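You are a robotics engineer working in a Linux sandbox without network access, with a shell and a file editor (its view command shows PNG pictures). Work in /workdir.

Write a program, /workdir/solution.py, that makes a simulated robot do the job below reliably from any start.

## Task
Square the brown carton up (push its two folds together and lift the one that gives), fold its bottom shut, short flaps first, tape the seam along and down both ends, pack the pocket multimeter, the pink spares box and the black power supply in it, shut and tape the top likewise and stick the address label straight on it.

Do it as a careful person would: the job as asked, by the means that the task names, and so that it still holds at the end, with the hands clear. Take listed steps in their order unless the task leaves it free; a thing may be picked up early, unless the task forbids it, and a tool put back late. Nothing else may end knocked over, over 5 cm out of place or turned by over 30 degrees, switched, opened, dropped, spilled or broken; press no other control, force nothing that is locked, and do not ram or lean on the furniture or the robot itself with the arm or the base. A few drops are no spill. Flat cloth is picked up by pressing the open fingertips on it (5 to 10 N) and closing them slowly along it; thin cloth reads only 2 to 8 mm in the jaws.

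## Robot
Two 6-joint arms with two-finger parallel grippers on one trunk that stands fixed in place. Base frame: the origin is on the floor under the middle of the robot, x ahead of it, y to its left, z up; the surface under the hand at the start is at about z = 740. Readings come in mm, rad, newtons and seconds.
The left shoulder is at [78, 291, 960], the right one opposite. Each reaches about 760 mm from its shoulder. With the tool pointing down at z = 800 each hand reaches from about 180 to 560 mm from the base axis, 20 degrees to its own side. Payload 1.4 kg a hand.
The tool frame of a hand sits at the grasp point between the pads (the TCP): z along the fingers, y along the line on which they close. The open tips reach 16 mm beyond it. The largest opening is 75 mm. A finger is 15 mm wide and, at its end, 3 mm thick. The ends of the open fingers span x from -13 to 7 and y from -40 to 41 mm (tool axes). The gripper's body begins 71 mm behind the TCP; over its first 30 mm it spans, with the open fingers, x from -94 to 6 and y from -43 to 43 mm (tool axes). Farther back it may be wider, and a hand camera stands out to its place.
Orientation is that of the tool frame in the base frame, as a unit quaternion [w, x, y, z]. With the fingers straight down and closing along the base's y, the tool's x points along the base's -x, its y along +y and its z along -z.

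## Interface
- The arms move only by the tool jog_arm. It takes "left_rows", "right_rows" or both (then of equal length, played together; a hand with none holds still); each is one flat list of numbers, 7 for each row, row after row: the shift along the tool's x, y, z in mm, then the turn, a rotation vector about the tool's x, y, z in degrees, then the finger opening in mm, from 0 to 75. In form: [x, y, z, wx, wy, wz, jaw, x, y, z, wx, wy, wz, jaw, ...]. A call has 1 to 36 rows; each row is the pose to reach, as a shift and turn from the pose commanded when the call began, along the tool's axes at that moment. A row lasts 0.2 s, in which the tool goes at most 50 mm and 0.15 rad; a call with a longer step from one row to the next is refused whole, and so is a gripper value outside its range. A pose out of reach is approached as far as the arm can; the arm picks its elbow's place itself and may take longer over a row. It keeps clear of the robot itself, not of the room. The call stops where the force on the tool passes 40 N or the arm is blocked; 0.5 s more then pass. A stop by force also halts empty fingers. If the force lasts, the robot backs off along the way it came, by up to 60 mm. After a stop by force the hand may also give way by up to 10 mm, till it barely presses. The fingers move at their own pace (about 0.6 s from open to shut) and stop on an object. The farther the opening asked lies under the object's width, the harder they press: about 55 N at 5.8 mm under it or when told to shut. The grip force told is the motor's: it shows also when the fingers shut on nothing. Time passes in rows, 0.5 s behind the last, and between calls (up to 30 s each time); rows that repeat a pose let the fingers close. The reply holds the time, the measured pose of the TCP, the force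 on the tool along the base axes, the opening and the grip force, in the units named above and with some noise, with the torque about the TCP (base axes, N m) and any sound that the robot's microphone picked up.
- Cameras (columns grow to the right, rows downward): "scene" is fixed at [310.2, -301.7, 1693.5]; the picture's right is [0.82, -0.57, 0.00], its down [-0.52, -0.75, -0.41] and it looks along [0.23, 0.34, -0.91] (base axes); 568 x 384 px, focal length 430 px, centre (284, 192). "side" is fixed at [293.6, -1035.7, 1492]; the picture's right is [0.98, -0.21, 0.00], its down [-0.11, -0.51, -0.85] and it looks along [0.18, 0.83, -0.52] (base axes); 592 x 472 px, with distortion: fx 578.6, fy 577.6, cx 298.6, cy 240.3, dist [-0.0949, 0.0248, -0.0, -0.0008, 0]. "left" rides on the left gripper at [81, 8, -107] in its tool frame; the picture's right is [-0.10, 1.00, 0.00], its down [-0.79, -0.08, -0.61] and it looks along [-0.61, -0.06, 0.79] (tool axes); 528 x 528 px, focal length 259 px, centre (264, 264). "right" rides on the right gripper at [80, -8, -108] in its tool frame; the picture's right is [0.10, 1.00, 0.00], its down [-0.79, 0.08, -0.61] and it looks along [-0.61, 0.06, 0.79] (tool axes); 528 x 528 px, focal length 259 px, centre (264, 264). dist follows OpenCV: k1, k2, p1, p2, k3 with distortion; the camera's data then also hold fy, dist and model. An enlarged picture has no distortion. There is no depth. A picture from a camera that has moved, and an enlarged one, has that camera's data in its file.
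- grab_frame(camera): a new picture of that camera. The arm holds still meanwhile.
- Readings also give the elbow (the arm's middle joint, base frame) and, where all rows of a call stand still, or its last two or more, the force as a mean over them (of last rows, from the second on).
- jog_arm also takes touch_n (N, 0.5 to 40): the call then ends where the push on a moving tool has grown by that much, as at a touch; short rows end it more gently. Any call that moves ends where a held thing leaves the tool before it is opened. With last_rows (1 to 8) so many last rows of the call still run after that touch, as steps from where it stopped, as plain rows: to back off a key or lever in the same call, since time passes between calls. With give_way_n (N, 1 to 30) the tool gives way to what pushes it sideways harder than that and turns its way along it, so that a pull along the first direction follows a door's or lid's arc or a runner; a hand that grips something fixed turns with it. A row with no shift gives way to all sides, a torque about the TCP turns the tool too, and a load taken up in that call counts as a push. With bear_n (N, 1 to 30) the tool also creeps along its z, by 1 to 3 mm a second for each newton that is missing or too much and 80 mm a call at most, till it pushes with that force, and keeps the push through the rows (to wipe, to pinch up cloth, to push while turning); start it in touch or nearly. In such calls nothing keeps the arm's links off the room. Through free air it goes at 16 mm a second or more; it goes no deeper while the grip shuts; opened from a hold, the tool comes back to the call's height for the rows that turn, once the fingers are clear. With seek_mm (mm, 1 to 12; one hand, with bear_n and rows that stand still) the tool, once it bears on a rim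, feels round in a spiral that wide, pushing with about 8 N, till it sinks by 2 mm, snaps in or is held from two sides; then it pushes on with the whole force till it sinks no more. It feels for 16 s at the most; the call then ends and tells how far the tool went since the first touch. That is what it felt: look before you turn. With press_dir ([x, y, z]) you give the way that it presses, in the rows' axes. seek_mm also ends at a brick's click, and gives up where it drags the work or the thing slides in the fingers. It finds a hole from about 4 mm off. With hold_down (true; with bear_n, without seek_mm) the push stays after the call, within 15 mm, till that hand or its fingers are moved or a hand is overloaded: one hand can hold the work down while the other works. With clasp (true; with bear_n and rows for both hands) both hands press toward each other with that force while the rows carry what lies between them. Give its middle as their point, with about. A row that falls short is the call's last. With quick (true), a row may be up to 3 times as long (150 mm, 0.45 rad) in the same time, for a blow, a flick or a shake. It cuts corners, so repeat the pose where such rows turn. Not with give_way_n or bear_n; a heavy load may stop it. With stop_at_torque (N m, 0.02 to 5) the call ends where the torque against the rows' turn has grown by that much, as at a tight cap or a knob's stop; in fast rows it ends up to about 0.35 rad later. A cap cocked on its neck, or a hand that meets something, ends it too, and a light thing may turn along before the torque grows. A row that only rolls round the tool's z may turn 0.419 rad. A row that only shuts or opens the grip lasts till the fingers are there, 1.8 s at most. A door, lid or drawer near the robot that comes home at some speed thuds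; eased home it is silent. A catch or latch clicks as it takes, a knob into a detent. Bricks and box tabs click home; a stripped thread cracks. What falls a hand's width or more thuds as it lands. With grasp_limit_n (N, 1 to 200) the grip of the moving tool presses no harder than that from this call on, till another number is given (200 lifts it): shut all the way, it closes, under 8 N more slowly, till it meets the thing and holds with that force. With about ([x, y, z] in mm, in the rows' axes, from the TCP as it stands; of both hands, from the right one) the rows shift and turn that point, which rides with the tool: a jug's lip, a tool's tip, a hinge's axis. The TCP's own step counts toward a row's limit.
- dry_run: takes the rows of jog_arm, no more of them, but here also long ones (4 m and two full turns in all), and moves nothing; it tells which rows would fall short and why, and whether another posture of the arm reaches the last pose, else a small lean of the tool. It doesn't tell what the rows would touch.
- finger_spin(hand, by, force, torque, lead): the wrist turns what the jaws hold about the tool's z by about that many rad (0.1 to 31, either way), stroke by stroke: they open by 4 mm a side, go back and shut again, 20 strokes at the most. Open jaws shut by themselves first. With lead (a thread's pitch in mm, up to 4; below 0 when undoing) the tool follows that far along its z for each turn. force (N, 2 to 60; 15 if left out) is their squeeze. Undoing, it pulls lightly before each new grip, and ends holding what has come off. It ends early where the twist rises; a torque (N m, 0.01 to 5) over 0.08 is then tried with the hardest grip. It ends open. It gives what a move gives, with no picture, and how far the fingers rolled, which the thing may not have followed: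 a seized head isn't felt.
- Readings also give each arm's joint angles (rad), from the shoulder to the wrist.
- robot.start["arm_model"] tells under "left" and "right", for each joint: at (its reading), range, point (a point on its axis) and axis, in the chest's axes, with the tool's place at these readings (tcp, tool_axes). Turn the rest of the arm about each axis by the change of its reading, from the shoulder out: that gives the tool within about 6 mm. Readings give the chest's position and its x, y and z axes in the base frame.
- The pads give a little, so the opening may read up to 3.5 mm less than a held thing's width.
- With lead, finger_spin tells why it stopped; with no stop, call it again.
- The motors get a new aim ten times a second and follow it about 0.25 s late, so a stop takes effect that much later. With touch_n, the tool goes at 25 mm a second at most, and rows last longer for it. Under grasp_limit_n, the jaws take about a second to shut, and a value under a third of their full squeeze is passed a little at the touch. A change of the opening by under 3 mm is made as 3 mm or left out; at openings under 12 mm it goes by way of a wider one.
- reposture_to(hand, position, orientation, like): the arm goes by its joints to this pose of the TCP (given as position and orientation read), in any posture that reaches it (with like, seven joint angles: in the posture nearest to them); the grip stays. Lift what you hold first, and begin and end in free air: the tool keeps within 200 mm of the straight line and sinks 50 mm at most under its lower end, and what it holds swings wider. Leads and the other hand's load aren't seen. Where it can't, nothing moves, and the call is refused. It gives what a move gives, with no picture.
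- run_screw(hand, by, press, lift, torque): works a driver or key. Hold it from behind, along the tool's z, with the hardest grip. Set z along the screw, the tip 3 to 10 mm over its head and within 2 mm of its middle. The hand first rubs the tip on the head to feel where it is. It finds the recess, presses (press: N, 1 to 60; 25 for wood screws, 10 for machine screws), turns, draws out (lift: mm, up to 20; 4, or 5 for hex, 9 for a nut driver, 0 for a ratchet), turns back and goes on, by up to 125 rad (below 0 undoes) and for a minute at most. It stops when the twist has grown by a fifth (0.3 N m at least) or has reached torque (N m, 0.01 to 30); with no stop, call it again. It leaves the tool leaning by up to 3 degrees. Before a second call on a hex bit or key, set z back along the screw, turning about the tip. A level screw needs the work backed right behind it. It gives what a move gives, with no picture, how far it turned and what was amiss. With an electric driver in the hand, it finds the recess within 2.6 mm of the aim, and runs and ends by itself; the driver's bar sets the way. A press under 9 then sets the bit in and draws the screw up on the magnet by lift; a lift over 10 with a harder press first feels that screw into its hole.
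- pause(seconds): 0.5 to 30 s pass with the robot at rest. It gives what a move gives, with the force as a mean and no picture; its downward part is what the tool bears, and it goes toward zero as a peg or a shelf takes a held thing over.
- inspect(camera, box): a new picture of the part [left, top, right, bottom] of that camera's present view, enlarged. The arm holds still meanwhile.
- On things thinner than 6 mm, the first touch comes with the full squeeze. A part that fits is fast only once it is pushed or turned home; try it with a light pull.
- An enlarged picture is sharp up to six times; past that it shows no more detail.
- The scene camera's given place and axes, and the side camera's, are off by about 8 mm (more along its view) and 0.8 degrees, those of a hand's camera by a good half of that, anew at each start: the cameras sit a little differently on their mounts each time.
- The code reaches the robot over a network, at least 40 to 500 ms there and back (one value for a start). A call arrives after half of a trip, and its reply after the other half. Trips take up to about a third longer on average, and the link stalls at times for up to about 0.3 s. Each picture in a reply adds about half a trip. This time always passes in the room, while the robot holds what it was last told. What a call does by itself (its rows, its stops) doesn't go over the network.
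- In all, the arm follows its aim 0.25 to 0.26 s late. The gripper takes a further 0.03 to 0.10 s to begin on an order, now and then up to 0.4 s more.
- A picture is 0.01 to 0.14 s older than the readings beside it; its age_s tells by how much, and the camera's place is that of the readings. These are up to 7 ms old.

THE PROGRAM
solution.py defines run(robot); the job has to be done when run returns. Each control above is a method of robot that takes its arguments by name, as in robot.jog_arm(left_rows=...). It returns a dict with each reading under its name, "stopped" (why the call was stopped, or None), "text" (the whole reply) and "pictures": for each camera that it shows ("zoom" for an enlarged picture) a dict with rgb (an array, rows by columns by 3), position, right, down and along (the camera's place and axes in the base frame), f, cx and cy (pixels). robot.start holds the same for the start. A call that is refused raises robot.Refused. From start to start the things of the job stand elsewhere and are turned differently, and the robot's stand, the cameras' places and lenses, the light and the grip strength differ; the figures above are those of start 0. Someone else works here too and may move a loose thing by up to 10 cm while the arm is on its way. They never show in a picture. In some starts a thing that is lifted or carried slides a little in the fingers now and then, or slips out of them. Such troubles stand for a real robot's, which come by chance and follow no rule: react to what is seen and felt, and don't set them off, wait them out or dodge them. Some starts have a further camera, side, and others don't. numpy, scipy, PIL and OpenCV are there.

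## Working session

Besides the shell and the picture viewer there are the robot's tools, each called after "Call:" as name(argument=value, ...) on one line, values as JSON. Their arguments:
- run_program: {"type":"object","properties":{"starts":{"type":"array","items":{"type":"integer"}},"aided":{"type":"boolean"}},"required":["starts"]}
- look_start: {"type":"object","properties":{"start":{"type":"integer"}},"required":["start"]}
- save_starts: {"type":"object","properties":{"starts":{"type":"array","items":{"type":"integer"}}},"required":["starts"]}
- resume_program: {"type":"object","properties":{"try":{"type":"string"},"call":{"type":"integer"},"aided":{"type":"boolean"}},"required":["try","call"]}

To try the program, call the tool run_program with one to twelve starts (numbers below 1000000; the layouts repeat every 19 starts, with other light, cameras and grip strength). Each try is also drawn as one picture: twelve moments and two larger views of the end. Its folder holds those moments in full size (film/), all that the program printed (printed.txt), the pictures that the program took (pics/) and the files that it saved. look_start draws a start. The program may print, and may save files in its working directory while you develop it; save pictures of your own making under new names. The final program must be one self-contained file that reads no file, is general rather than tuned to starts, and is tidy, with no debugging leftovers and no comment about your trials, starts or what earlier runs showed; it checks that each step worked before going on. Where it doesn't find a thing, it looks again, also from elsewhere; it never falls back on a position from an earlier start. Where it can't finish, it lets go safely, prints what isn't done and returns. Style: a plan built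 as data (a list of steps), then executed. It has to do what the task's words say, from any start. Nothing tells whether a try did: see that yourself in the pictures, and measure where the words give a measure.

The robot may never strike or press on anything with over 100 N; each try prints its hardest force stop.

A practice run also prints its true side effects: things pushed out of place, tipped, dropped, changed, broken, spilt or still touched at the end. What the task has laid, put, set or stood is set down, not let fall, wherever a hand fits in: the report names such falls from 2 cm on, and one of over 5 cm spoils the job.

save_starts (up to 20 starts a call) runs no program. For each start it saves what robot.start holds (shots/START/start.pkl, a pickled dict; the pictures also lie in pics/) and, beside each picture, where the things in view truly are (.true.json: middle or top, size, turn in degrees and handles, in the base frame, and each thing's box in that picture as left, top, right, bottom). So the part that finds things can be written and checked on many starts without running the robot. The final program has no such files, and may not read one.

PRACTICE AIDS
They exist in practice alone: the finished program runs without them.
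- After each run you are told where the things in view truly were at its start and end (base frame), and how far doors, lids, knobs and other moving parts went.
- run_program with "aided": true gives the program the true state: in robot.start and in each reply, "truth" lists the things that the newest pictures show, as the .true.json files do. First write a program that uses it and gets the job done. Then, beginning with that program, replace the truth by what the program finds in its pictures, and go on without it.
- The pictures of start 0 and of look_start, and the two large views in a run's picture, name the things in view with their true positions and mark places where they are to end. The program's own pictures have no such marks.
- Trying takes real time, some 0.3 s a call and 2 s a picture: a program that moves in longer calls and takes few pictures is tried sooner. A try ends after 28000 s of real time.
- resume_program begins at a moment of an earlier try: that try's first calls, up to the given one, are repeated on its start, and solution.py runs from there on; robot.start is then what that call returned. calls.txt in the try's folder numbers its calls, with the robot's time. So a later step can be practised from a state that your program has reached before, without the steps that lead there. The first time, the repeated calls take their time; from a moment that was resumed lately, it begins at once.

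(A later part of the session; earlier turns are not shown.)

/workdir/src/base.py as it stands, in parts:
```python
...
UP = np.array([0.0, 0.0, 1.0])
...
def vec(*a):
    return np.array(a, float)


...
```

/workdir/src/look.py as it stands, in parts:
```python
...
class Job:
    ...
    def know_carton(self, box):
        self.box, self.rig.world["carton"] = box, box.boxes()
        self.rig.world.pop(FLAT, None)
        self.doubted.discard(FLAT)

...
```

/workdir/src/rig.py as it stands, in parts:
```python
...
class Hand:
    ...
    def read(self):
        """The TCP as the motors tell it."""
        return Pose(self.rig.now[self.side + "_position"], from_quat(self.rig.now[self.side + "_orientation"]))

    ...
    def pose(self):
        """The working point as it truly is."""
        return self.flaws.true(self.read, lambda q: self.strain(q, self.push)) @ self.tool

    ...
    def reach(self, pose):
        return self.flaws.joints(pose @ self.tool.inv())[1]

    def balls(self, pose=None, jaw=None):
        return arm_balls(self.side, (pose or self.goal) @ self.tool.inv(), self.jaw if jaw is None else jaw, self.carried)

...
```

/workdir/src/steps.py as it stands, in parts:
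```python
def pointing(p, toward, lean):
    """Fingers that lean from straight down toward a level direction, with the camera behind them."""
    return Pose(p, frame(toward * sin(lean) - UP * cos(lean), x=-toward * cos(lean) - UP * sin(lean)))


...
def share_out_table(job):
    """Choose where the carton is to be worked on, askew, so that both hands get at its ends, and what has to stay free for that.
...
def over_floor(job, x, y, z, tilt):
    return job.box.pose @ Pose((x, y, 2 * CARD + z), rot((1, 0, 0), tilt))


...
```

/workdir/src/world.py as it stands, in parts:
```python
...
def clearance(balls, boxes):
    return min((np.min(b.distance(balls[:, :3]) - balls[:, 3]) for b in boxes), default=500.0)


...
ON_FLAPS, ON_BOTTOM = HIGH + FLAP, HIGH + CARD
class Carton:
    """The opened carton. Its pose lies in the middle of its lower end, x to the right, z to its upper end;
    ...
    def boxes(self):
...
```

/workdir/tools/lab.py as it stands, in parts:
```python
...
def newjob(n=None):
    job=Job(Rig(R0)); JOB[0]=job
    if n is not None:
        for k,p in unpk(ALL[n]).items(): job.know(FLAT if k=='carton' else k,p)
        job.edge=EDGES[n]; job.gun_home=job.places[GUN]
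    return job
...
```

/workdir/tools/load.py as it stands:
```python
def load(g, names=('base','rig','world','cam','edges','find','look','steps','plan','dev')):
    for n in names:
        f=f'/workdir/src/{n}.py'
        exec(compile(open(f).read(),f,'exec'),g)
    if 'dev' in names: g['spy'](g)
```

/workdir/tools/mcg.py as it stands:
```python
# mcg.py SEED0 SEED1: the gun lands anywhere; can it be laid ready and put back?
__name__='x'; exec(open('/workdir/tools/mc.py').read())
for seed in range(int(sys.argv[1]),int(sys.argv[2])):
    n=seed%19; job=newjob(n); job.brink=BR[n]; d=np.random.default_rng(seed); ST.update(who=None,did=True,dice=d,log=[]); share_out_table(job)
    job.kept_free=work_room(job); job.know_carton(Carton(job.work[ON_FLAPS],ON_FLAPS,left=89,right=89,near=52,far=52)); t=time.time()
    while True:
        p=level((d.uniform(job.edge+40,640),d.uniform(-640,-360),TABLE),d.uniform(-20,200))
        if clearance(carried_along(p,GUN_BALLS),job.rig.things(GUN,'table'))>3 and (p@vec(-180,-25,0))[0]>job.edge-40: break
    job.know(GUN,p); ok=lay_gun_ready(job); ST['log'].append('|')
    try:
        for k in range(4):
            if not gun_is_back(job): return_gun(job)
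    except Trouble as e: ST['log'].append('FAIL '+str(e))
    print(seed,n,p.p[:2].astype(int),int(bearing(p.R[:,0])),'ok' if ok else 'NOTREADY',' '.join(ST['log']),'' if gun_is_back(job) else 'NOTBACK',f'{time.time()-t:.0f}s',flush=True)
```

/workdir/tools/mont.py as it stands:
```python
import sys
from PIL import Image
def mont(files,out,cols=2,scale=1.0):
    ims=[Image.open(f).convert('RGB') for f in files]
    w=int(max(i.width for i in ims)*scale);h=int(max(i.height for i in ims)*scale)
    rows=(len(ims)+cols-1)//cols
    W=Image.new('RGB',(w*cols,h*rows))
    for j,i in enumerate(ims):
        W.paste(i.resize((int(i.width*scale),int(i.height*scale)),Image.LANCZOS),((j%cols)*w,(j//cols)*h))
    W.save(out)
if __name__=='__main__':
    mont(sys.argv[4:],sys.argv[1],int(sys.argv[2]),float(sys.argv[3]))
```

Call:
run_program(starts=[107,108,109,110,111,112,113])

```text
start 107: the program ran to its end; ended at 1336 s after 535 calls; force stops 0; side effects: none; picture: runs/074_start107/film.png
truly, at the start (base frame, mm): brown carton middle [520.0, -191.0, 742.0], turned -90.0 degrees; pocket multimeter middle [448.0, 5.0, 754.0], turned 91.0 degrees; brown carton inside top [478.0, -191.0, 818.0], turned -90.0 degrees; pink spares box middle [450.0, 190.0, 754.0], turned -126.0 degrees; black power supply middle [654.0, -38.0, 755.0], turned -83.0 degrees; address label middle [637.0, 93.0, 815.0], turned -100.0 degrees; brown carton left bottom flap middle [438.0, -156.0, 748.0], turned to 0.0 degrees (shut 90.0, open 0.0); brown carton front bottom flap middle [434.0, -191.0, 742.0], turned to 0.0 degrees (shut 90.0, open 0.0); brown carton left wall middle [520.0, -156.0, 748.0], turned to 2.0 degrees (shut 90.0, open 0.0); brown carton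 back bottom flap middle [433.0, -341.0, 751.0], turned to 0.0 degrees (shut 90.0, open 0.0); brown carton right bottom flap middle [437.0, -376.0, 744.0], turned to -0.0 degrees (shut 90.0, open 0.0); brown carton left top flap middle [602.0, -156.0, 748.0], turned to 0.0 degrees (shut 90.0, open 0.0); brown carton back wall middle [520.0, -341.0, 751.0], turned to 178.0 degrees (shut 90.0, open 0.0); brown carton front top flap middle [606.0, -192.0, 742.0], turned to 0.0 degrees (shut 90.0, open 0.0); brown carton right wall middle [520.0, -377.0, 744.0], turned to 2.0 degrees (shut 90.0, open 0.0); label feeder middle [662.0, 89.0, 777.0], turned -100.0 degrees
truly, at the end (base frame, mm): brown carton middle [517.0, -122.0, 790.0], turned -55.0 degrees; pocket multimeter middle [420.0, -198.0, 762.0], turned -147.0 degrees; brown carton inside top [454.0, -166.0, 748.0], turned -55.0 degrees; pink spares box middle [462.0, -121.0, 761.0], turned 35.0 degrees; black power supply middle [512.0, -198.0, 762.0], turned -145.0 degrees; address label middle [481.0, -151.0, 840.0], turned -144.0 degrees; brown carton back top flap middle [426.0, -193.0, 838.0], turned to 90.3 degrees (shut 90.0, open 0.0); brown carton back wall middle [395.0, -215.0, 790.0], turned to 92.5 degrees (shut 90.0, open 0.0); brown carton right top flap middle [497.0, -230.0, 834.0], turned to 90.0 degrees (shut 90.0, open 0.0); brown carton right wall middle [520.0, -260.0, 790.0], turned to 87.5 degrees (shut 90.0, open 0.0); brown carton back bottom flap middle [426.0, -193.0, 742.0], turned to 90.0 degrees (shut 90.0, open 0.0); brown carton right bottom flap middle [497.0, -230.0, 745.0], turned to 89.7 degrees (shut 90.0, open 0.0); brown carton front top flap middle [486.0, -144.0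, 838.0], turned to 90.3 degrees (shut 90.0, open 0.0); brown carton left top flap middle [415.0, -107.0, 834.0], turned to 90.0 degrees (shut 90.0, open 0.0); blue tape gun middle [612.0, -537.0, 769.0], turned 7.0 degrees
truly, parts that move: brown carton left bottom flap turns from 90 (shut) to 0 (open) degrees: 0 at the start, 0 to 149.8 on the way, 89.7 at the end; brown carton front bottom flap turns from 90 (shut) to 0 (open) degrees: 0 at the start, -10.3 to 90.3 on the way, 90 at the end; brown carton left wall turns from 90 (shut) to 0 (open) degrees: 2 at the start, 2 to 135 on the way, 87.5 at the end; brown carton back bottom flap turns from 90 (shut) to 0 (open) degrees: 0 at the start, -3.1 to 90.3 on the way, 90 at the end; brown carton right bottom flap turns from 90 (shut) to 0 (open) degrees: -0 at the start, -0 to 142.2 on the way, 89.7 at the end; brown carton left top flap turns from 90 (shut) to 0 (open) degrees: 0 at the start, -3.1 to 139.8 on the way, 90 at the end; brown carton back wall turns from 90 (shut) to 0 (open) degrees: 178 at the start, 45 to 178 on the way, 92.5 at the end; brown carton front top flap turns from 90 (shut) to 0 (open) degrees: 0 at the start, -1.7 to 90.3 on the way, 90.3 at the end
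The job is done.

start 108: the program ran to its end; ended at 1372 s after 542 calls; force stops 0; side effects: none; picture: runs/074_start108/film.png
truly, at the start (base frame, mm): brown carton middle [434.0, -144.0, 742.0], turned -100.0 degrees; pocket multimeter middle [394.0, 242.0, 754.0], turned -9.0 degrees; brown carton inside top [393.0, -136.0, 818.0], turned -100.0 degrees; pink spares box middle [491.0, 79.0, 754.0], turned 16.0 degrees; black power supply middle [551.0, 206.0, 755.0], turned 130.0 degrees; address label middle [708.0, 63.0, 815.0], turned -95.0 degrees; brown carton left bottom flap middle [360.0, -95.0, 748.0], turned to 0.0 degrees (shut 90.0, open 0.0); brown carton front bottom flap middle [350.0, -128.0, 742.0], turned to 0.0 degrees (shut 90.0, open 0.0); brown carton left wall middle [441.0, -109.0, 748.0], turned to 2.0 degrees (shut 90.0, open 0.0); brown carton back bottom flap middle [322.0, -276.0, 751.0], turned to 0.0 degrees (shut 90.0, open 0.0); brown carton right bottom flap middle [320.0, -311.0, 744.0], turned to -0.0 degrees (shut 90.0, open 0.0); brown carton back wall middle [407.0, -291.0, 751.0], turned to 178.0 degrees (shut 90.0, open 0.0); brown carton left top flap middle [522.0, -124.0, 748.0], turned to 0.0 degrees (shut 90.0, open 0.0); brown carton right wall middle [401.0, -326.0, 744.0], turned to 2.0 degrees (shut 90.0, open 0.0); brown carton front top flap middle [519.0, -160.0, 742.0], turned to 0.0 degrees (shut 90.0, open 0.0); brown carton back top flap middle [492.0, -307.0, 751.0], turned to 0.0 degrees (shut 90.0, open 0.0)
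truly, at the end (base frame, mm): brown carton middle [493.0, -120.0, 790.0], turned -60.0 degrees; pocket multimeter middle [390.0, -189.0, 762.0], turned -150.0 degrees; brown carton inside top [426.0, -159.0, 748.0], turned -60.0 degrees; pink spares box middle [434.0, -113.0, 761.0], turned -148.0 degrees; black power supply middle [482.0, -200.0, 762.0], turned 31.0 degrees; address label middle [455.0, -146.0, 840.0], turned -148.0 degrees; blue tape gun middle [482.0, -506.0, 769.0], turned 14.0 degrees; brown carton right top flap middle [464.0, -226.0, 834.0], turned to 90.0 degrees (shut 90.0, open 0.0); brown carton back top flap middle [396.0, -183.0, 838.0], turned to 90.2 degrees (shut 90.0, open 0.0); brown carton back wall middle [363.0, -203.0, 790.0], turned to 92.1 degrees (shut 90.0, open 0.0); brown carton right wall middle [485.0, -258.0, 790.0], turned to 87.9 degrees (shut 90.0, open 0.0); brown carton right bottom flap middle [464.0, -226.0, 745.0], turned to 89.7 degrees (shut 90.0, open 0.0); brown carton front top flap middle [460.0, -140.0, 838.0], turned to 90.3 degrees (shut 90.0, open 0.0); brown carton back bottom flap middle [396.0, -183.0, 742.0], turned to 90.0 degrees (shut 90.0, open 0.0); brown carton left top flap middle [391.0, -97.0, 834.0], turned to 90.0 degrees (shut 90.0, open 0.0)
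truly, parts that move: brown carton left bottom flap turns from 90 (shut) to 0 (open) degrees: 0 at the start, 0 to 151.5 on the way, 89.7 at the end; brown carton front bottom flap turns from 90 (shut) to 0 (open) degrees: 0 at the start, -9.1 to 90.4 on the way, 90 at the end; brown carton left wall turns from 90 (shut) to 0 (open) degrees: 2 at the start, 2 to 135 on the way, 87.9 at the end; brown carton back bottom flap turns from 90 (shut) to 0 (open) degrees: 0 at the start, -2.4 to 90.4 on the way, 90 at the end; brown carton right bottom flap turns from 90 (shut) to 0 (open) degrees: -0 at the start, -0 to 140.6 on the way, 89.7 at the end; brown carton back wall turns from 90 (shut) to 0 (open) degrees: 178 at the start, 45 to 178 on the way, 92.1 at the end; brown carton left top flap turns from 90 (shut) to 0 (open) degrees: 0 at the start, 0 to 139.7 on the way, 90 at the end; brown carton right wall turns from 90 (shut) to 0 (open) degrees: 2 at the start, 2 to 135 on the way, 87.9 at the end
The job is done.

start 109: the program ran to its end; ended at 1543 s after 573 calls; force stops 0; side effects: none; picture: runs/074_start109/film.png
truly, at the start (base frame, mm): pocket multimeter middle [423.0, 127.0, 754.0], turned -112.0 degrees; brown carton inside top [388.0, -236.0, 818.0], turned -85.0 degrees; pink spares box middle [405.0, 15.0, 754.0], turned -87.0 degrees; black power supply middle [630.0, -21.0, 755.0], turned 140.0 degrees; address label middle [544.0, 130.0, 815.0], turned -96.0 degrees; brown carton left bottom flap middle [345.0, -204.0, 748.0], turned to 0.0 degrees (shut 90.0, open 0.0); brown carton front bottom flap middle [344.0, -240.0, 742.0], turned to 0.0 degrees (shut 90.0, open 0.0); brown carton left wall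 middle [427.0, -197.0, 748.0], turned to 2.0 degrees (shut 90.0, open 0.0); brown carton left top flap middle [509.0, -190.0, 748.0], turned to 0.0 degrees (shut 90.0, open 0.0); brown carton front top flap middle [516.0, -225.0, 742.0], turned to 0.0 degrees (shut 90.0, open 0.0); brown carton back bottom flap middle [357.0, -389.0, 751.0], turned to 0.0 degrees (shut 90.0, open 0.0); brown carton back wall middle [443.0, -382.0, 751.0], turned to 178.0 degrees (shut 90.0, open 0.0); brown carton right bottom flap middle [364.0, -424.0, 744.0], turned to -0.0 degrees (shut 90.0, open 0.0); brown carton right wall middle [446.0, -417.0, 744.0], turned to 2.0 degrees (shut 90.0, open 0.0); brown carton back top flap middle [529.0, -374.0, 751.0], turned to 0.0 degrees (shut 90.0, open 0.0); label feeder middle [570.0, 127.0, 777.0], turned -96.0 degrees
truly, at the end (base frame, mm): brown carton middle [489.0, -125.0, 790.0], turned -60.0 degrees; pocket multimeter middle [385.0, -193.0, 762.0], turned 29.0 degrees; brown carton inside top [422.0, -164.0, 748.0], turned -60.0 degrees; pink spares box middle [431.0, -118.0, 761.0], turned 29.0 degrees; black power supply middle [476.0, -200.0, 762.0], turned 31.0 degrees; address label middle [450.0, -153.0, 840.0], turned -149.0 degrees; brown carton right top flap middle [459.0, -230.0, 834.0], turned to 90.0 degrees (shut 90.0, open 0.0); brown carton back top flap middle [391.0, -187.0, 838.0], turned to 90.2 degrees (shut 90.0, open 0.0); brown carton back wall middle [358.0, -206.0, 790.0], turned to 91.7 degrees (shut 90.0, open 0.0); brown carton right wall middle [479.0, -262.0, 790.0], turned to 88.3 degrees (shut 90.0, open 0.0); brown carton right bottom flap middle [459.0, -230.0, 745.0], turned to 89.7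 degrees (shut 90.0, open 0.0); brown carton front top flap middle [456.0, -144.0, 838.0], turned to 90.3 degrees (shut 90.0, open 0.0); brown carton back bottom flap middle [391.0, -187.0, 742.0], turned to 90.0 degrees (shut 90.0, open 0.0); blue tape gun middle [578.0, -632.0, 769.0], turned 31.0 degrees; brown carton left top flap middle [387.0, -101.0, 834.0], turned to 90.0 degrees (shut 90.0, open 0.0); label feeder middle [570.0, 127.0, 777.0], turned -96.0 degrees
truly, parts that move: brown carton left bottom flap turns from 90 (shut) to 0 (open) degrees: 0 at the start, 0 to 152.6 on the way, 89.7 at the end; brown carton front bottom flap turns from 90 (shut) to 0 (open) degrees: 0 at the start, -5.5 to 90.4 on the way, 90 at the end; brown carton left wall turns from 90 (shut) to 0 (open) degrees: 2 at the start, 2 to 135 on the way, 88.3 at the end; brown carton left top flap turns from 90 (shut) to 0 (open) degrees: 0 at the start, -1.1 to 139.7 on the way, 90 at the end; brown carton front top flap turns from 90 (shut) to 0 (open) degrees: 0 at the start, -1.7 to 90.4 on the way, 90.3 at the end; brown carton back bottom flap turns from 90 (shut) to 0 (open) degrees: 0 at the start, -2.4 to 90.4 on the way, 90 at the end; brown carton back wall turns from 90 (shut) to 0 (open) degrees: 178 at the start, 45 to 178 on the way, 91.7 at the end; brown carton right bottom flap turns from 90 (shut) to 0 (open) degrees: -0 at the start, -0 to 142 on the way, 89.7 at the end
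The job is done.

start 110: the program ran to its end; ended at 1563 s after 616 calls; force stops 0; side effects: none; picture: runs/074_start110/film.png
truly, at the start (base frame, mm): brown carton middle [511.0, -199.0, 742.0], turned -61.0 degrees; pocket multimeter middle [522.0, 100.0, 754.0], turned -177.0 degrees; brown carton inside top [474.0, -219.0, 818.0], turned -61.0 degrees; pink spares box middle [474.0, -19.0, 754.0], turned -83.0 degrees; black power supply middle [679.0, -35.0, 755.0], turned 148.0 degrees; address label middle [662.0, 105.0, 815.0], turned -103.0 degrees; brown carton left bottom flap middle [422.0, -208.0, 748.0], turned to 0.0 degrees (shut 90.0, open 0.0); brown carton front bottom flap middle [435.0, -240.0, 742.0], turned to 0.0 degrees (shut 90.0, open 0.0); brown carton left wall middle [494.0, -168.0, 748.0], turned to 2.0 degrees (shut 90.0, open 0.0); brown carton left top flap middle [567.0, -129.0, 748.0], turned to 0.0 degrees (shut 90.0, open 0.0); brown carton front top flap middle [587.0, -158.0, 742.0], turned to 0.0 degrees (shut 90.0, open 0.0); brown carton back bottom flap middle [507.0, -372.0, 751.0], turned to 0.0 degrees (shut 90.0, open 0.0); brown carton back wall middle [583.0, -331.0, 751.0], turned to 178.0 degrees (shut 90.0, open 0.0); brown carton back top flap middle [658.0, -290.0, 751.0], turned to 0.0 degrees (shut 90.0, open 0.0)
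truly, at the end (base frame, mm): brown carton middle [517.0, -115.0, 790.0], turned -55.0 degrees; pocket multimeter middle [419.0, -190.0, 762.0], turned -145.0 degrees; brown carton inside top [454.0, -160.0, 748.0], turned -55.0 degrees; pink spares box middle [459.0, -114.0, 761.0], turned 35.0 degrees; black power supply middle [512.0, -193.0, 762.0], turned 38.0 degrees; address label middle [480.0, -143.0, 840.0], turned -143.0 degrees; brown carton back top flap middle [427.0, -187.0, 838.0], turned to 90.2 degrees (shut 90.0, open 0.0); brown carton back wall middle [395.0, -209.0, 790.0], turned to 92.5 degrees (shut 90.0, open 0.0); brown carton right top flap middle [498.0, -223.0, 834.0], turned to 90.0 degrees (shut 90.0, open 0.0); brown carton right wall middle [521.0, -253.0, 790.0], turned to 87.5 degrees (shut 90.0, open 0.0); blue tape gun middle [562.0, -567.0, 769.0], turned 15.0 degrees; brown carton back bottom flap middle [427.0, -187.0, 742.0], turned to 90.0 degrees (shut 90.0, open 0.0); brown carton front top flap middle [486.0, -137.0, 838.0], turned to 90.3 degrees (shut 90.0, open 0.0); brown carton left top flap middle [415.0, -101.0, 834.0], turned to 90.0 degrees (shut 90.0, open 0.0)
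truly, parts that move: brown carton left bottom flap turns from 90 (shut) to 0 (open) degrees: 0 at the start, 0 to 150.6 on the way, 89.7 at the end; brown carton front bottom flap turns from 90 (shut) to 0 (open) degrees: 0 at the start, -9.8 to 90.3 on the way, 90 at the end; brown carton left wall turns from 90 (shut) to 0 (open) degrees: 2 at the start, 2 to 135 on the way, 87.5 at the end; brown carton left top flap turns from 90 (shut) to 0 (open) degrees: 0 at the start, -1.1 to 139.7 on the way, 90 at the end; brown carton front top flap turns from 90 (shut) to 0 (open) degrees: 0 at the start, -1.7 to 90.4 on the way, 90.3 at the end; brown carton back bottom flap turns from 90 (shut) to 0 (open) degrees: 0 at the start, -1.8 to 90.4 on the way, 90 at the end; brown carton back wall turns from 90 (shut) to 0 (open) degrees: 178 at the start, 45 to 178 on the way, 92.5 at the end; brown carton back top flap turns from 90 (shut) to 0 (open) degrees: 0 at the start, -0.5 to 90.3 on the way, 90.2 at the end
pack the pocket multimeter: the pocket multimeter is not in the fingers
The job is done.

start 111: the program ran to its end; ended at 1383 s after 563 calls; force stops 0; side effects: none; picture: runs/074_start111/film.png
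truly, at the start (base frame, mm): pocket multimeter middle [457.0, 198.0, 754.0], turned -113.0 degrees; brown carton inside top [332.0, -247.0, 818.0], turned -73.0 degrees; pink spares box middle [360.0, 77.0, 754.0], turned 102.0 degrees; black power supply middle [459.0, 17.0, 755.0], turned 12.0 degrees; address label middle [602.0, 72.0, 815.0], turned -71.0 degrees; brown carton left wall middle [362.0, -201.0, 748.0], turned to 2.0 degrees (shut 90.0, open 0.0); brown carton left top flap middle [441.0, -177.0, 748.0], turned to 0.0 degrees (shut 90.0, open 0.0); brown carton left bottom flap middle [283.0, -226.0, 748.0], turned to 0.0 degrees (shut 90.0, open 0.0); brown carton front top flap middle [455.0, -210.0, 742.0], turned to 0.0 degrees (shut 90.0, open 0.0); brown carton front bottom flap middle [290.0, -260.0, 742.0], turned to 0.0 degrees (shut 90.0, open 0.0); brown carton back wall middle [416.0, -378.0, 751.0], turned to 178.0 degrees (shut 90.0, open 0.0); brown carton back top flap middle [499.0, -353.0, 751.0], turned to 0.0 degrees (shut 90.0, open 0.0); brown carton back bottom flap middle [334.0, -404.0, 751.0], turned to 0.0 degrees (shut 90.0, open 0.0); brown carton right wall middle [427.0, -412.0, 744.0], turned to 2.0 degrees (shut 90.0, open 0.0); brown carton right top flap middle [505.0, -388.0, 744.0], turned to -0.0 degrees (shut 90.0, open 0.0); brown carton right bottom flap middle [348.0, -436.0, 744.0], turned to -0.0 degrees (shut 90.0, open 0.0)
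truly, at the end (base frame, mm): brown carton middle [486.0, -119.0, 790.0], turned -59.0 degrees; pocket multimeter middle [383.0, -188.0, 762.0], turned -149.0 degrees; brown carton inside top [420.0, -159.0, 748.0], turned -59.0 degrees; pink spares box middle [430.0, -112.0, 761.0], turned -148.0 degrees; black power supply middle [477.0, -197.0, 762.0], turned -148.0 degrees; address label middle [447.0, -149.0, 840.0], turned -149.0 degrees; brown carton right top flap middle [458.0, -225.0, 834.0], turned to 90.0 degrees (shut 90.0, open 0.0); blue tape gun middle [462.0, -625.0, 769.0], turned -5.0 degrees; brown carton back top flap middle [390.0, -184.0, 838.0], turned to 90.2 degrees (shut 90.0, open 0.0); brown carton back wall middle [357.0, -204.0, 790.0], turned to 92.5 degrees (shut 90.0, open 0.0); brown carton right wall middle [479.0, -257.0, 790.0], turned to 87.5 degrees (shut 90.0, open 0.0); brown carton right bottom flap middle [458.0, -225.0, 745.0], turned to 89.7 degrees (shut 90.0, open 0.0); brown carton front top flap middle [453.0, -139.0, 838.0], turned to 90.3 degrees (shut 90.0, open 0.0); brown carton back bottom flap middle [390.0, -184.0, 742.0], turned to 90.0 degrees (shut 90.0, open 0.0); brown carton left top flap middle [385.0, -97.0, 834.0], turned to 90.0 degrees (shut 90.0, open 0.0)
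truly, parts that move: brown carton left wall turns from 90 (shut) to 0 (open) degrees: 2 at the start, 2 to 135 on the way, 87.5 at the end; brown carton left top flap turns from 90 (shut) to 0 (open) degrees: 0 at the start, 0 to 139.8 on the way, 90 at the end; brown carton left bottom flap turns from 90 (shut) to 0 (open) degrees: 0 at the start, 0 to 150.3 on the way, 89.7 at the end; brown carton front top flap turns from 90 (shut) to 0 (open) degrees: 0 at the start, -1.7 to 90.4 on the way, 90.3 at the end; brown carton front bottom flap turns from 90 (shut) to 0 (open) degrees: 0 at the start, -7.3 to 90.4 on the way, 90 at the end; brown carton back wall turns from 90 (shut) to 0 (open) degrees: 178 at the start, 45 to 178 on the way, 92.5 at the end; brown carton back top flap turns from 90 (shut) to 0 (open) degrees: 0 at the start, 0 to 90.3 on the way, 90.2 at the end; brown carton back bottom flap turns from 90 (shut) to 0 (open) degrees: 0 at the start, -1.8 to 90.4 on the way, 90 at the end
The job is done.

start 112: the program ran to its end; ended at 1464 s after 551 calls; force stops 0; side effects: none; picture: runs/074_start112/film.png
truly, at the start (base frame, mm): brown carton middle [499.0, -183.0, 742.0], turned -78.0 degrees; pocket multimeter middle [535.0, 186.0, 754.0], turned 12.0 degrees; brown carton inside top [458.0, -192.0, 818.0], turned -78.0 degrees; pink spares box middle [387.0, 54.0, 754.0], turned -35.0 degrees; black power supply middle [521.0, 17.0, 755.0], turned -81.0 degrees; address label middle [666.0, 100.0, 815.0], turned -53.0 degrees; brown carton left bottom flap middle [411.0, -166.0, 748.0], turned to 0.0 degrees (shut 90.0, open 0.0); brown carton front bottom flap middle [414.0, -202.0, 742.0], turned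 to 0.0 degrees (shut 90.0, open 0.0); brown carton left wall middle [491.0, -149.0, 748.0], turned to 2.0 degrees (shut 90.0, open 0.0); brown carton back bottom flap middle [447.0, -348.0, 751.0], turned to 0.0 degrees (shut 90.0, open 0.0); brown carton left top flap middle [572.0, -131.0, 748.0], turned to 0.0 degrees (shut 90.0, open 0.0); brown carton front top flap middle [583.0, -165.0, 742.0], turned to 0.0 degrees (shut 90.0, open 0.0); brown carton back wall middle [531.0, -329.0, 751.0], turned to 178.0 degrees (shut 90.0, open 0.0); brown carton back top flap middle [615.0, -311.0, 751.0], turned to 0.0 degrees (shut 90.0, open 0.0)
truly, at the end (base frame, mm): brown carton middle [501.0, -124.0, 790.0], turned -61.0 degrees; pocket multimeter middle [394.0, -187.0, 762.0], turned -151.0 degrees; brown carton inside top [434.0, -162.0, 748.0], turned -61.0 degrees; pink spares box middle [442.0, -114.0, 761.0], turned 30.0 degrees; black power supply middle [484.0, -201.0, 762.0], turned -149.0 degrees; address label middle [459.0, -149.0, 840.0], turned -150.0 degrees; brown carton right top flap middle [470.0, -229.0, 834.0], turned to 90.0 degrees (shut 90.0, open 0.0); brown carton back top flap middle [402.0, -185.0, 838.0], turned to 90.2 degrees (shut 90.0, open 0.0); brown carton back wall middle [369.0, -204.0, 790.0], turned to 92.0 degrees (shut 90.0, open 0.0); brown carton right wall middle [490.0, -261.0, 790.0], turned to 88.0 degrees (shut 90.0, open 0.0); blue tape gun middle [563.0, -564.0, 769.0], turned -3.0 degrees; brown carton front top flap middle [467.0, -143.0, 838.0], turned to 90.3 degrees (shut 90.0, open 0.0); brown carton back bottom flap middle [402.0, -185.0, 742.0], turned to 90.0 degrees (shut 90.0, open 0.0); brown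 carton left top flap middle [400.0, -99.0, 834.0], turned to 90.0 degrees (shut 90.0, open 0.0)
truly, parts that move: brown carton left bottom flap turns from 90 (shut) to 0 (open) degrees: 0 at the start, 0 to 152.7 on the way, 89.7 at the end; brown carton front bottom flap turns from 90 (shut) to 0 (open) degrees: 0 at the start, -6 to 90.4 on the way, 90 at the end; brown carton left wall turns from 90 (shut) to 0 (open) degrees: 2 at the start, 2 to 135 on the way, 88 at the end; brown carton back bottom flap turns from 90 (shut) to 0 (open) degrees: 0 at the start, -1.9 to 90.4 on the way, 90 at the end; brown carton left top flap turns from 90 (shut) to 0 (open) degrees: 0 at the start, 0 to 139.7 on the way, 90 at the end; brown carton front top flap turns from 90 (shut) to 0 (open) degrees: 0 at the start, -1.6 to 90.4 on the way, 90.3 at the end; brown carton back wall turns from 90 (shut) to 0 (open) degrees: 178 at the start, 45 to 178 on the way, 92 at the end; brown carton back top flap turns from 90 (shut) to 0 (open) degrees: 0 at the start, 0 to 90.3 on the way, 90.2 at the end
The job is done.

start 113: the program ran to its end; ended at 1187 s after 456 calls; force stops 0; side effects: none; picture: runs/074_start113/film.png
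truly, at the start (base frame, mm): pocket multimeter middle [399.0, 55.0, 754.0], turned -144.0 degrees; brown carton inside top [374.0, -186.0, 818.0], turned -74.0 degrees; pink spares box middle [338.0, 233.0, 754.0], turned 119.0 degrees; black power supply middle [553.0, -10.0, 755.0], turned -122.0 degrees; address label middle [527.0, 134.0, 815.0], turned -85.0 degrees; brown carton left bottom flap middle [326.0, -164.0, 748.0], turned to 0.0 degrees (shut 90.0, open 0.0); brown carton left wall middle [405.0, -141.0, 748.0], turned to 2.0 degrees (shut 90.0, open 0.0); brown carton front bottom flap middle [332.0, -199.0, 742.0], turned to 0.0 degrees (shut 90.0, open 0.0); brown carton left top flap middle [484.0, -117.0, 748.0], turned to 0.0 degrees (shut 90.0, open 0.0); brown carton front top flap middle [498.0, -150.0, 742.0], turned to 0.0 degrees (shut 90.0, open 0.0); brown carton back bottom flap middle [375.0, -343.0, 751.0], turned to 0.0 degrees (shut 90.0, open 0.0); brown carton back wall middle [457.0, -318.0, 751.0], turned to 178.0 degrees (shut 90.0, open 0.0); brown carton right bottom flap middle [388.0, -375.0, 744.0], turned to -0.0 degrees (shut 90.0, open 0.0); brown carton right wall middle [467.0, -352.0, 744.0], turned to 2.0 degrees (shut 90.0, open 0.0); brown carton back top flap middle [540.0, -294.0, 751.0], turned to 0.0 degrees (shut 90.0, open 0.0); brown carton right top flap middle [546.0, -329.0, 744.0], turned to -0.0 degrees (shut 90.0, open 0.0)
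truly, at the end (base frame, mm): brown carton middle [497.0, -99.0, 790.0], turned -61.0 degrees; pocket multimeter middle [395.0, -149.0, 762.0], turned -163.0 degrees; brown carton inside top [430.0, -136.0, 748.0], turned -61.0 degrees; pink spares box middle [338.0, 233.0, 754.0], turned 119.0 degrees; black power supply middle [654.0, 258.0, 755.0], turned -130.0 degrees; address label middle [527.0, 134.0, 815.0], turned -85.0 degrees; blue tape gun middle [411.0, -589.0, 769.0], turned 20.0 degrees; brown carton right top flap middle [486.0, -236.0, 872.0], turned to -0.0 degrees (shut 90.0, open 0.0); brown carton back top flap middle [366.0, -177.0, 876.0], turned to 1.2 degrees (shut 90.0, open 0.0); brown carton right wall middle [486.0, -236.0, 790.0], turned to 88.4 degrees (shut 90.0, open 0.0); brown carton back wall middle [365.0, -177.0, 790.0], turned to 91.6 degrees (shut 90.0, open 0.0); brown carton right bottom flap middle [466.0, -203.0, 746.0], turned to 89.9 degrees (shut 90.0, open 0.0); label feeder middle [553.0, 136.0, 777.0], turned -85.0 degrees; brown carton back bottom flap middle [398.0, -159.0, 742.0], turned to 90.2 degrees (shut 90.0, open 0.0)
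truly, parts that move: brown carton left bottom flap turns from 90 (shut) to 0 (open) degrees: 0 at the start, 0 to 154.8 on the way, 89.9 at the end; brown carton left wall turns from 90 (shut) to 0 (open) degrees: 2 at the start, 2 to 135 on the way, 88.4 at the end; brown carton front bottom flap turns from 90 (shut) to 0 (open) degrees: 0 at the start, -4.8 to 90.5 on the way, 90.2 at the end; brown carton left top flap turns from 90 (shut) to 0 (open) degrees: 0 at the start, 0 to 0.1 on the way, 0.1 at the end; brown carton front top flap turns from 90 (shut) to 0 (open) degrees: 0 at the start, -1.6 to 3.2 on the way, -1.3 at the end; brown carton back bottom flap turns from 90 (shut) to 0 (open) degrees: 0 at the start, -2.8 to 90.5 on the way, 90.2 at the end; brown carton back wall turns from 90 (shut) to 0 (open) degrees: 178 at the start, 45 to 178 on the way, 91.6 at the end; brown carton right bottom flap turns from 90 (shut) to 0 (open) degrees: -0 at the start, -0 to 141.2 on the way, 89.9 at the end
make room: a hand was stopped: stopped in row 7 (right hand): the held thing left the tool; the commanded pose is now the measured one
pack the pocket multimeter: a hand was stopped: stopped in row 5 (right hand): the held thing left the tool; the commanded pose is now the measured one
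Not done: push the multimeter aside; pack the pink spares box; pack the black power supply; fold the top's short flaps; bend the top's far flap over them; fold the top's long flaps; tape the top; put the tape gun back; take the label; lay the label on; press the label down
```

```bash
cd /workdir
ls runs/074_start113/pics/*.png | tail -22 | xargs -n1 basename | tr '\n' ' '; tail -5 runs/074_start113/calls.txt; python3 tools/mont.py v/a.png 4 0.7 $(ls runs/074_start113/pics/*right.png | tail -24 | awk 'NR%3==0')
```

```text
428_right.png 430_right.png 433_left.png 434_right.png 443_left.png 444_right.png 446_right.png 452_right.png 454_right.png 456_right.png 463_right.png 465_right.png 467_right.png 473_right.png 475_right.png 477_right.png 483_right.png 485_right.png 488_left.png 489_right.png 498_left.png 499_right.png 452 1171.9 s jog_arm
453 1173.7 s jog_arm
454 1181.7 s jog_arm
455 1183.3 s jog_arm
456 1187.1 s jog_arm
```

View /workdir/v/a.png

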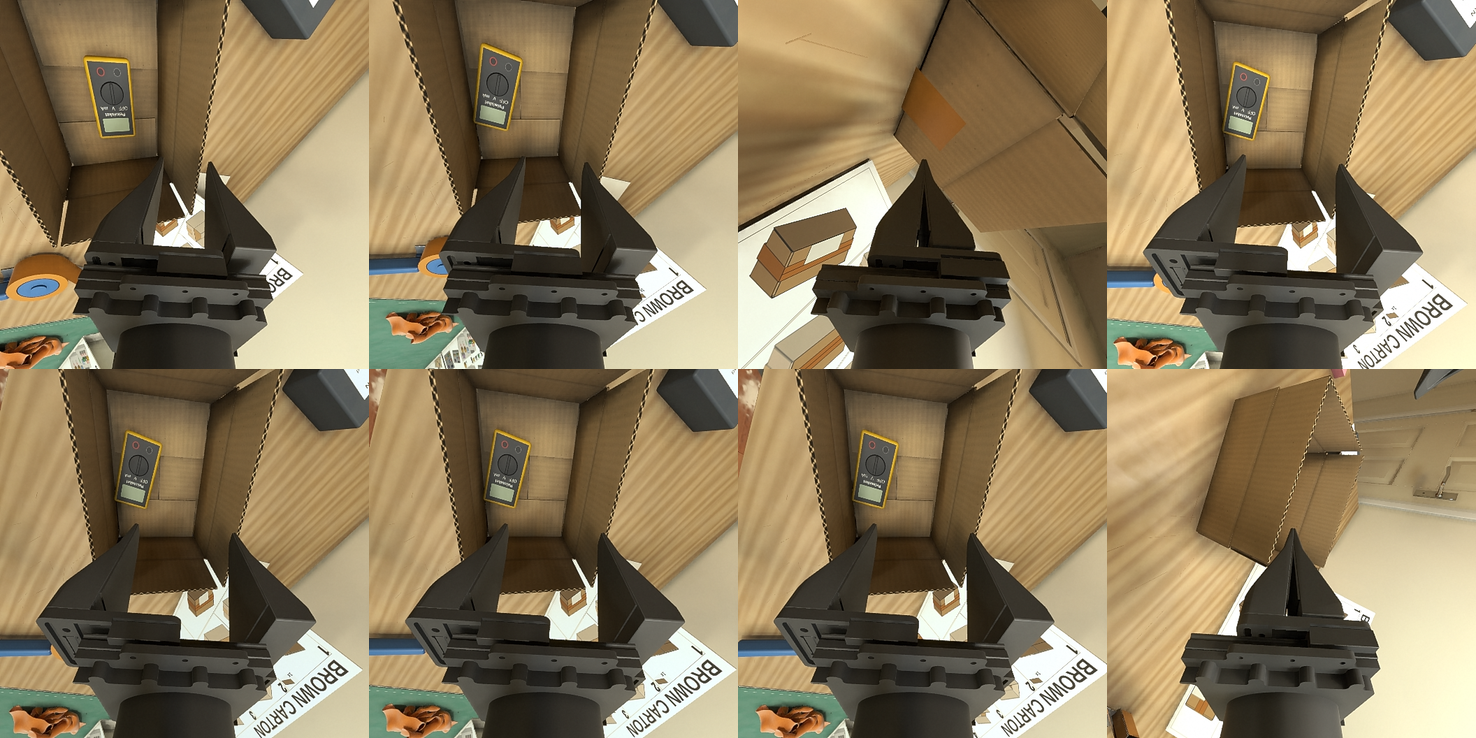

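```bash
cd /workdir; cat > /tmp/w/t1.py <<'E'
exec(open('/workdir/tools/lab.py').read())
for n in (0,12,4):
    job=newjob(n); job.brink=330; share_out_table(job); job.know_carton(Carton(job.work[ON_BOTTOM],ON_BOTTOM)); h=job.right; B=job.box.boxes()[:-1]
    print(n,job.box.pose.p)
    for x in (-40,-30,-20,-10,3,20,35):
        print('  ',x,end=': ')
        for lean in (-25,-20,-15,-10,-5,0,5,10,15):
            r=[];re_=[]
            for y,z,jaw in ((54,195,0),(54,100,0),(54,11,0),(14,100,0),(14,11,0),(10,11,0),(10,11,48),(12,100,38)):
                p=over_floor(job,x,y,z,9+y/4)@pointing(UP*0,vec(1,0,0),lean); r.append(clearance(h.balls(p,jaw),B)); re_.append(h.reach(p))
            print(f'{lean}:{min(r):.0f}/{min(re_):.2f}',end=' ')
        print()
E
python3 /tmp/w/t1.py
```

```text
0 [ 425. -170.  740.]
   -40: -25:-15/0.58 -20:-15/0.62 -15:-8/0.66 -10:-8/0.69 -5:-20/0.71 0:-10/0.68 5:-5/0.64 10:-3/0.60 15:-5/0.56 
   -30: -25:-21/0.55 -20:-16/0.60 -15:-8/0.64 -10:-2/0.67 -5:-10/0.70 0:-20/0.70 5:-9/0.66 10:-6/0.62 15:-4/0.58 
   -20: -25:-31/0.53 -20:-18/0.58 -15:-11/0.62 -10:-2/0.66 -5:-0/0.69 0:-12/0.72 5:-18/0.69 10:-9/0.65 15:-7/0.61 
   -10: -25:-41/0.50 -20:-28/0.56 -15:-15/0.61 -10:-2/0.65 -5:3/0.68 0:-2/0.71 5:-13/0.71 10:-18/0.67 15:-9/0.63 
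   3: -25:-36/0.47 -20:-41/0.53 -15:-27/0.58 -10:-12/0.63 -5:0/0.67 0:6/0.70 5:-0/0.73 10:-10/0.70 15:-20/0.67 
   20: -25:-28/0.42 -20:-34/0.49 -15:-43/0.55 -10:-29/0.60 -5:-17/0.65 0:-8/0.69 5:0/0.72 10:6/0.74 15:-3/0.71 
   35: -25:-14/0.38 -20:-23/0.45 -15:-33/0.52 -10:-37/0.58 -5:-26/0.63 0:-11/0.67 5:-14/0.71 10:-4/0.74 15:3/0.74 
12 [ 445. -170.  740.]
   -40: -25:-17/0.45 -20:-14/0.52 -15:-8/0.57 -10:-8/0.62 -5:-20/0.65 0:-10/0.69 5:-5/0.72 10:-3/0.70 15:-5/0.66 
   -30: -25:-21/0.42 -20:-16/0.49 -15:-12/0.55 -10:-1/0.60 -5:-10/0.64 0:-20/0.68 5:-9/0.71 10:-6/0.72 15:-4/0.69 
   -20: -25:-31/0.40 -20:-18/0.47 -15:-14/0.53 -10:-1/0.58 -5:-0/0.63 0:-12/0.67 5:-18/0.71 10:-9/0.74 15:-7/0.71 
   -10: -25:-41/0.36 -20:-28/0.44 -15:-14/0.51 -10:-8/0.57 -5:3/0.62 0:-2/0.66 5:-13/0.70 10:-18/0.73 15:-9/0.74 
   3: -25:-36/0.32 -20:-41/0.41 -15:-27/0.48 -10:-12/0.54 -5:0/0.60 0:6/0.65 5:-0/0.69 10:-10/0.73 15:-20/0.76 
   20: -25:-28/0.26 -20:-34/0.36 -15:-43/0.44 -10:-29/0.51 -5:-17/0.57 0:-8/0.63 5:0/0.68 10:6/0.72 15:-3/0.76 
   35: -25:-14/0.20 -20:-23/0.31 -15:-33/0.40 -10:-37/0.48 -5:-26/0.55 0:-11/0.61 5:-14/0.66 10:-4/0.71 15:3/0.76 
4 [ 425. -180.  740.]
   -40: -25:-16/0.56 -20:-16/0.61 -15:-8/0.65 -10:-8/0.68 -5:-20/0.71 0:-10/0.70 5:-5/0.66 10:-3/0.62 15:-5/0.58 
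   -30: -25:-21/0.54 -20:-17/0.59 -15:-10/0.63 -10:-2/0.67 -5:-10/0.70 0:-20/0.72 5:-9/0.69 10:-6/0.65 15:-4/0.61 
   -20: -25:-31/0.51 -20:-18/0.57 -15:-12/0.62 -10:-2/0.65 -5:-0/0.69 0:-12/0.72 5:-18/0.71 10:-9/0.67 15:-7/0.63 
   -10: -25:-41/0.49 -20:-28/0.55 -15:-14/0.60 -10:-2/0.64 -5:3/0.68 0:-2/0.71 5:-13/0.73 10:-18/0.70 15:-9/0.66 
   3: -25:-36/0.45 -20:-41/0.52 -15:-27/0.57 -10:-12/0.62 -5:0/0.66 0:6/0.70 5:-0/0.73 10:-10/0.73 15:-20/0.69 
   20: -25:-28/0.40 -20:-34/0.48 -15:-43/0.54 -10:-29/0.59 -5:-17/0.64 0:-8/0.68 5:0/0.72 10:6/0.75 15:-3/0.73 
   35: -25:-14/0.36 -20:-23/0.44 -15:-33/0.51 -10:-37/0.57 -5:-26/0.62 0:-11/0.67 5:-14/0.71 10:-4/0.75 15:3/0.77 
```

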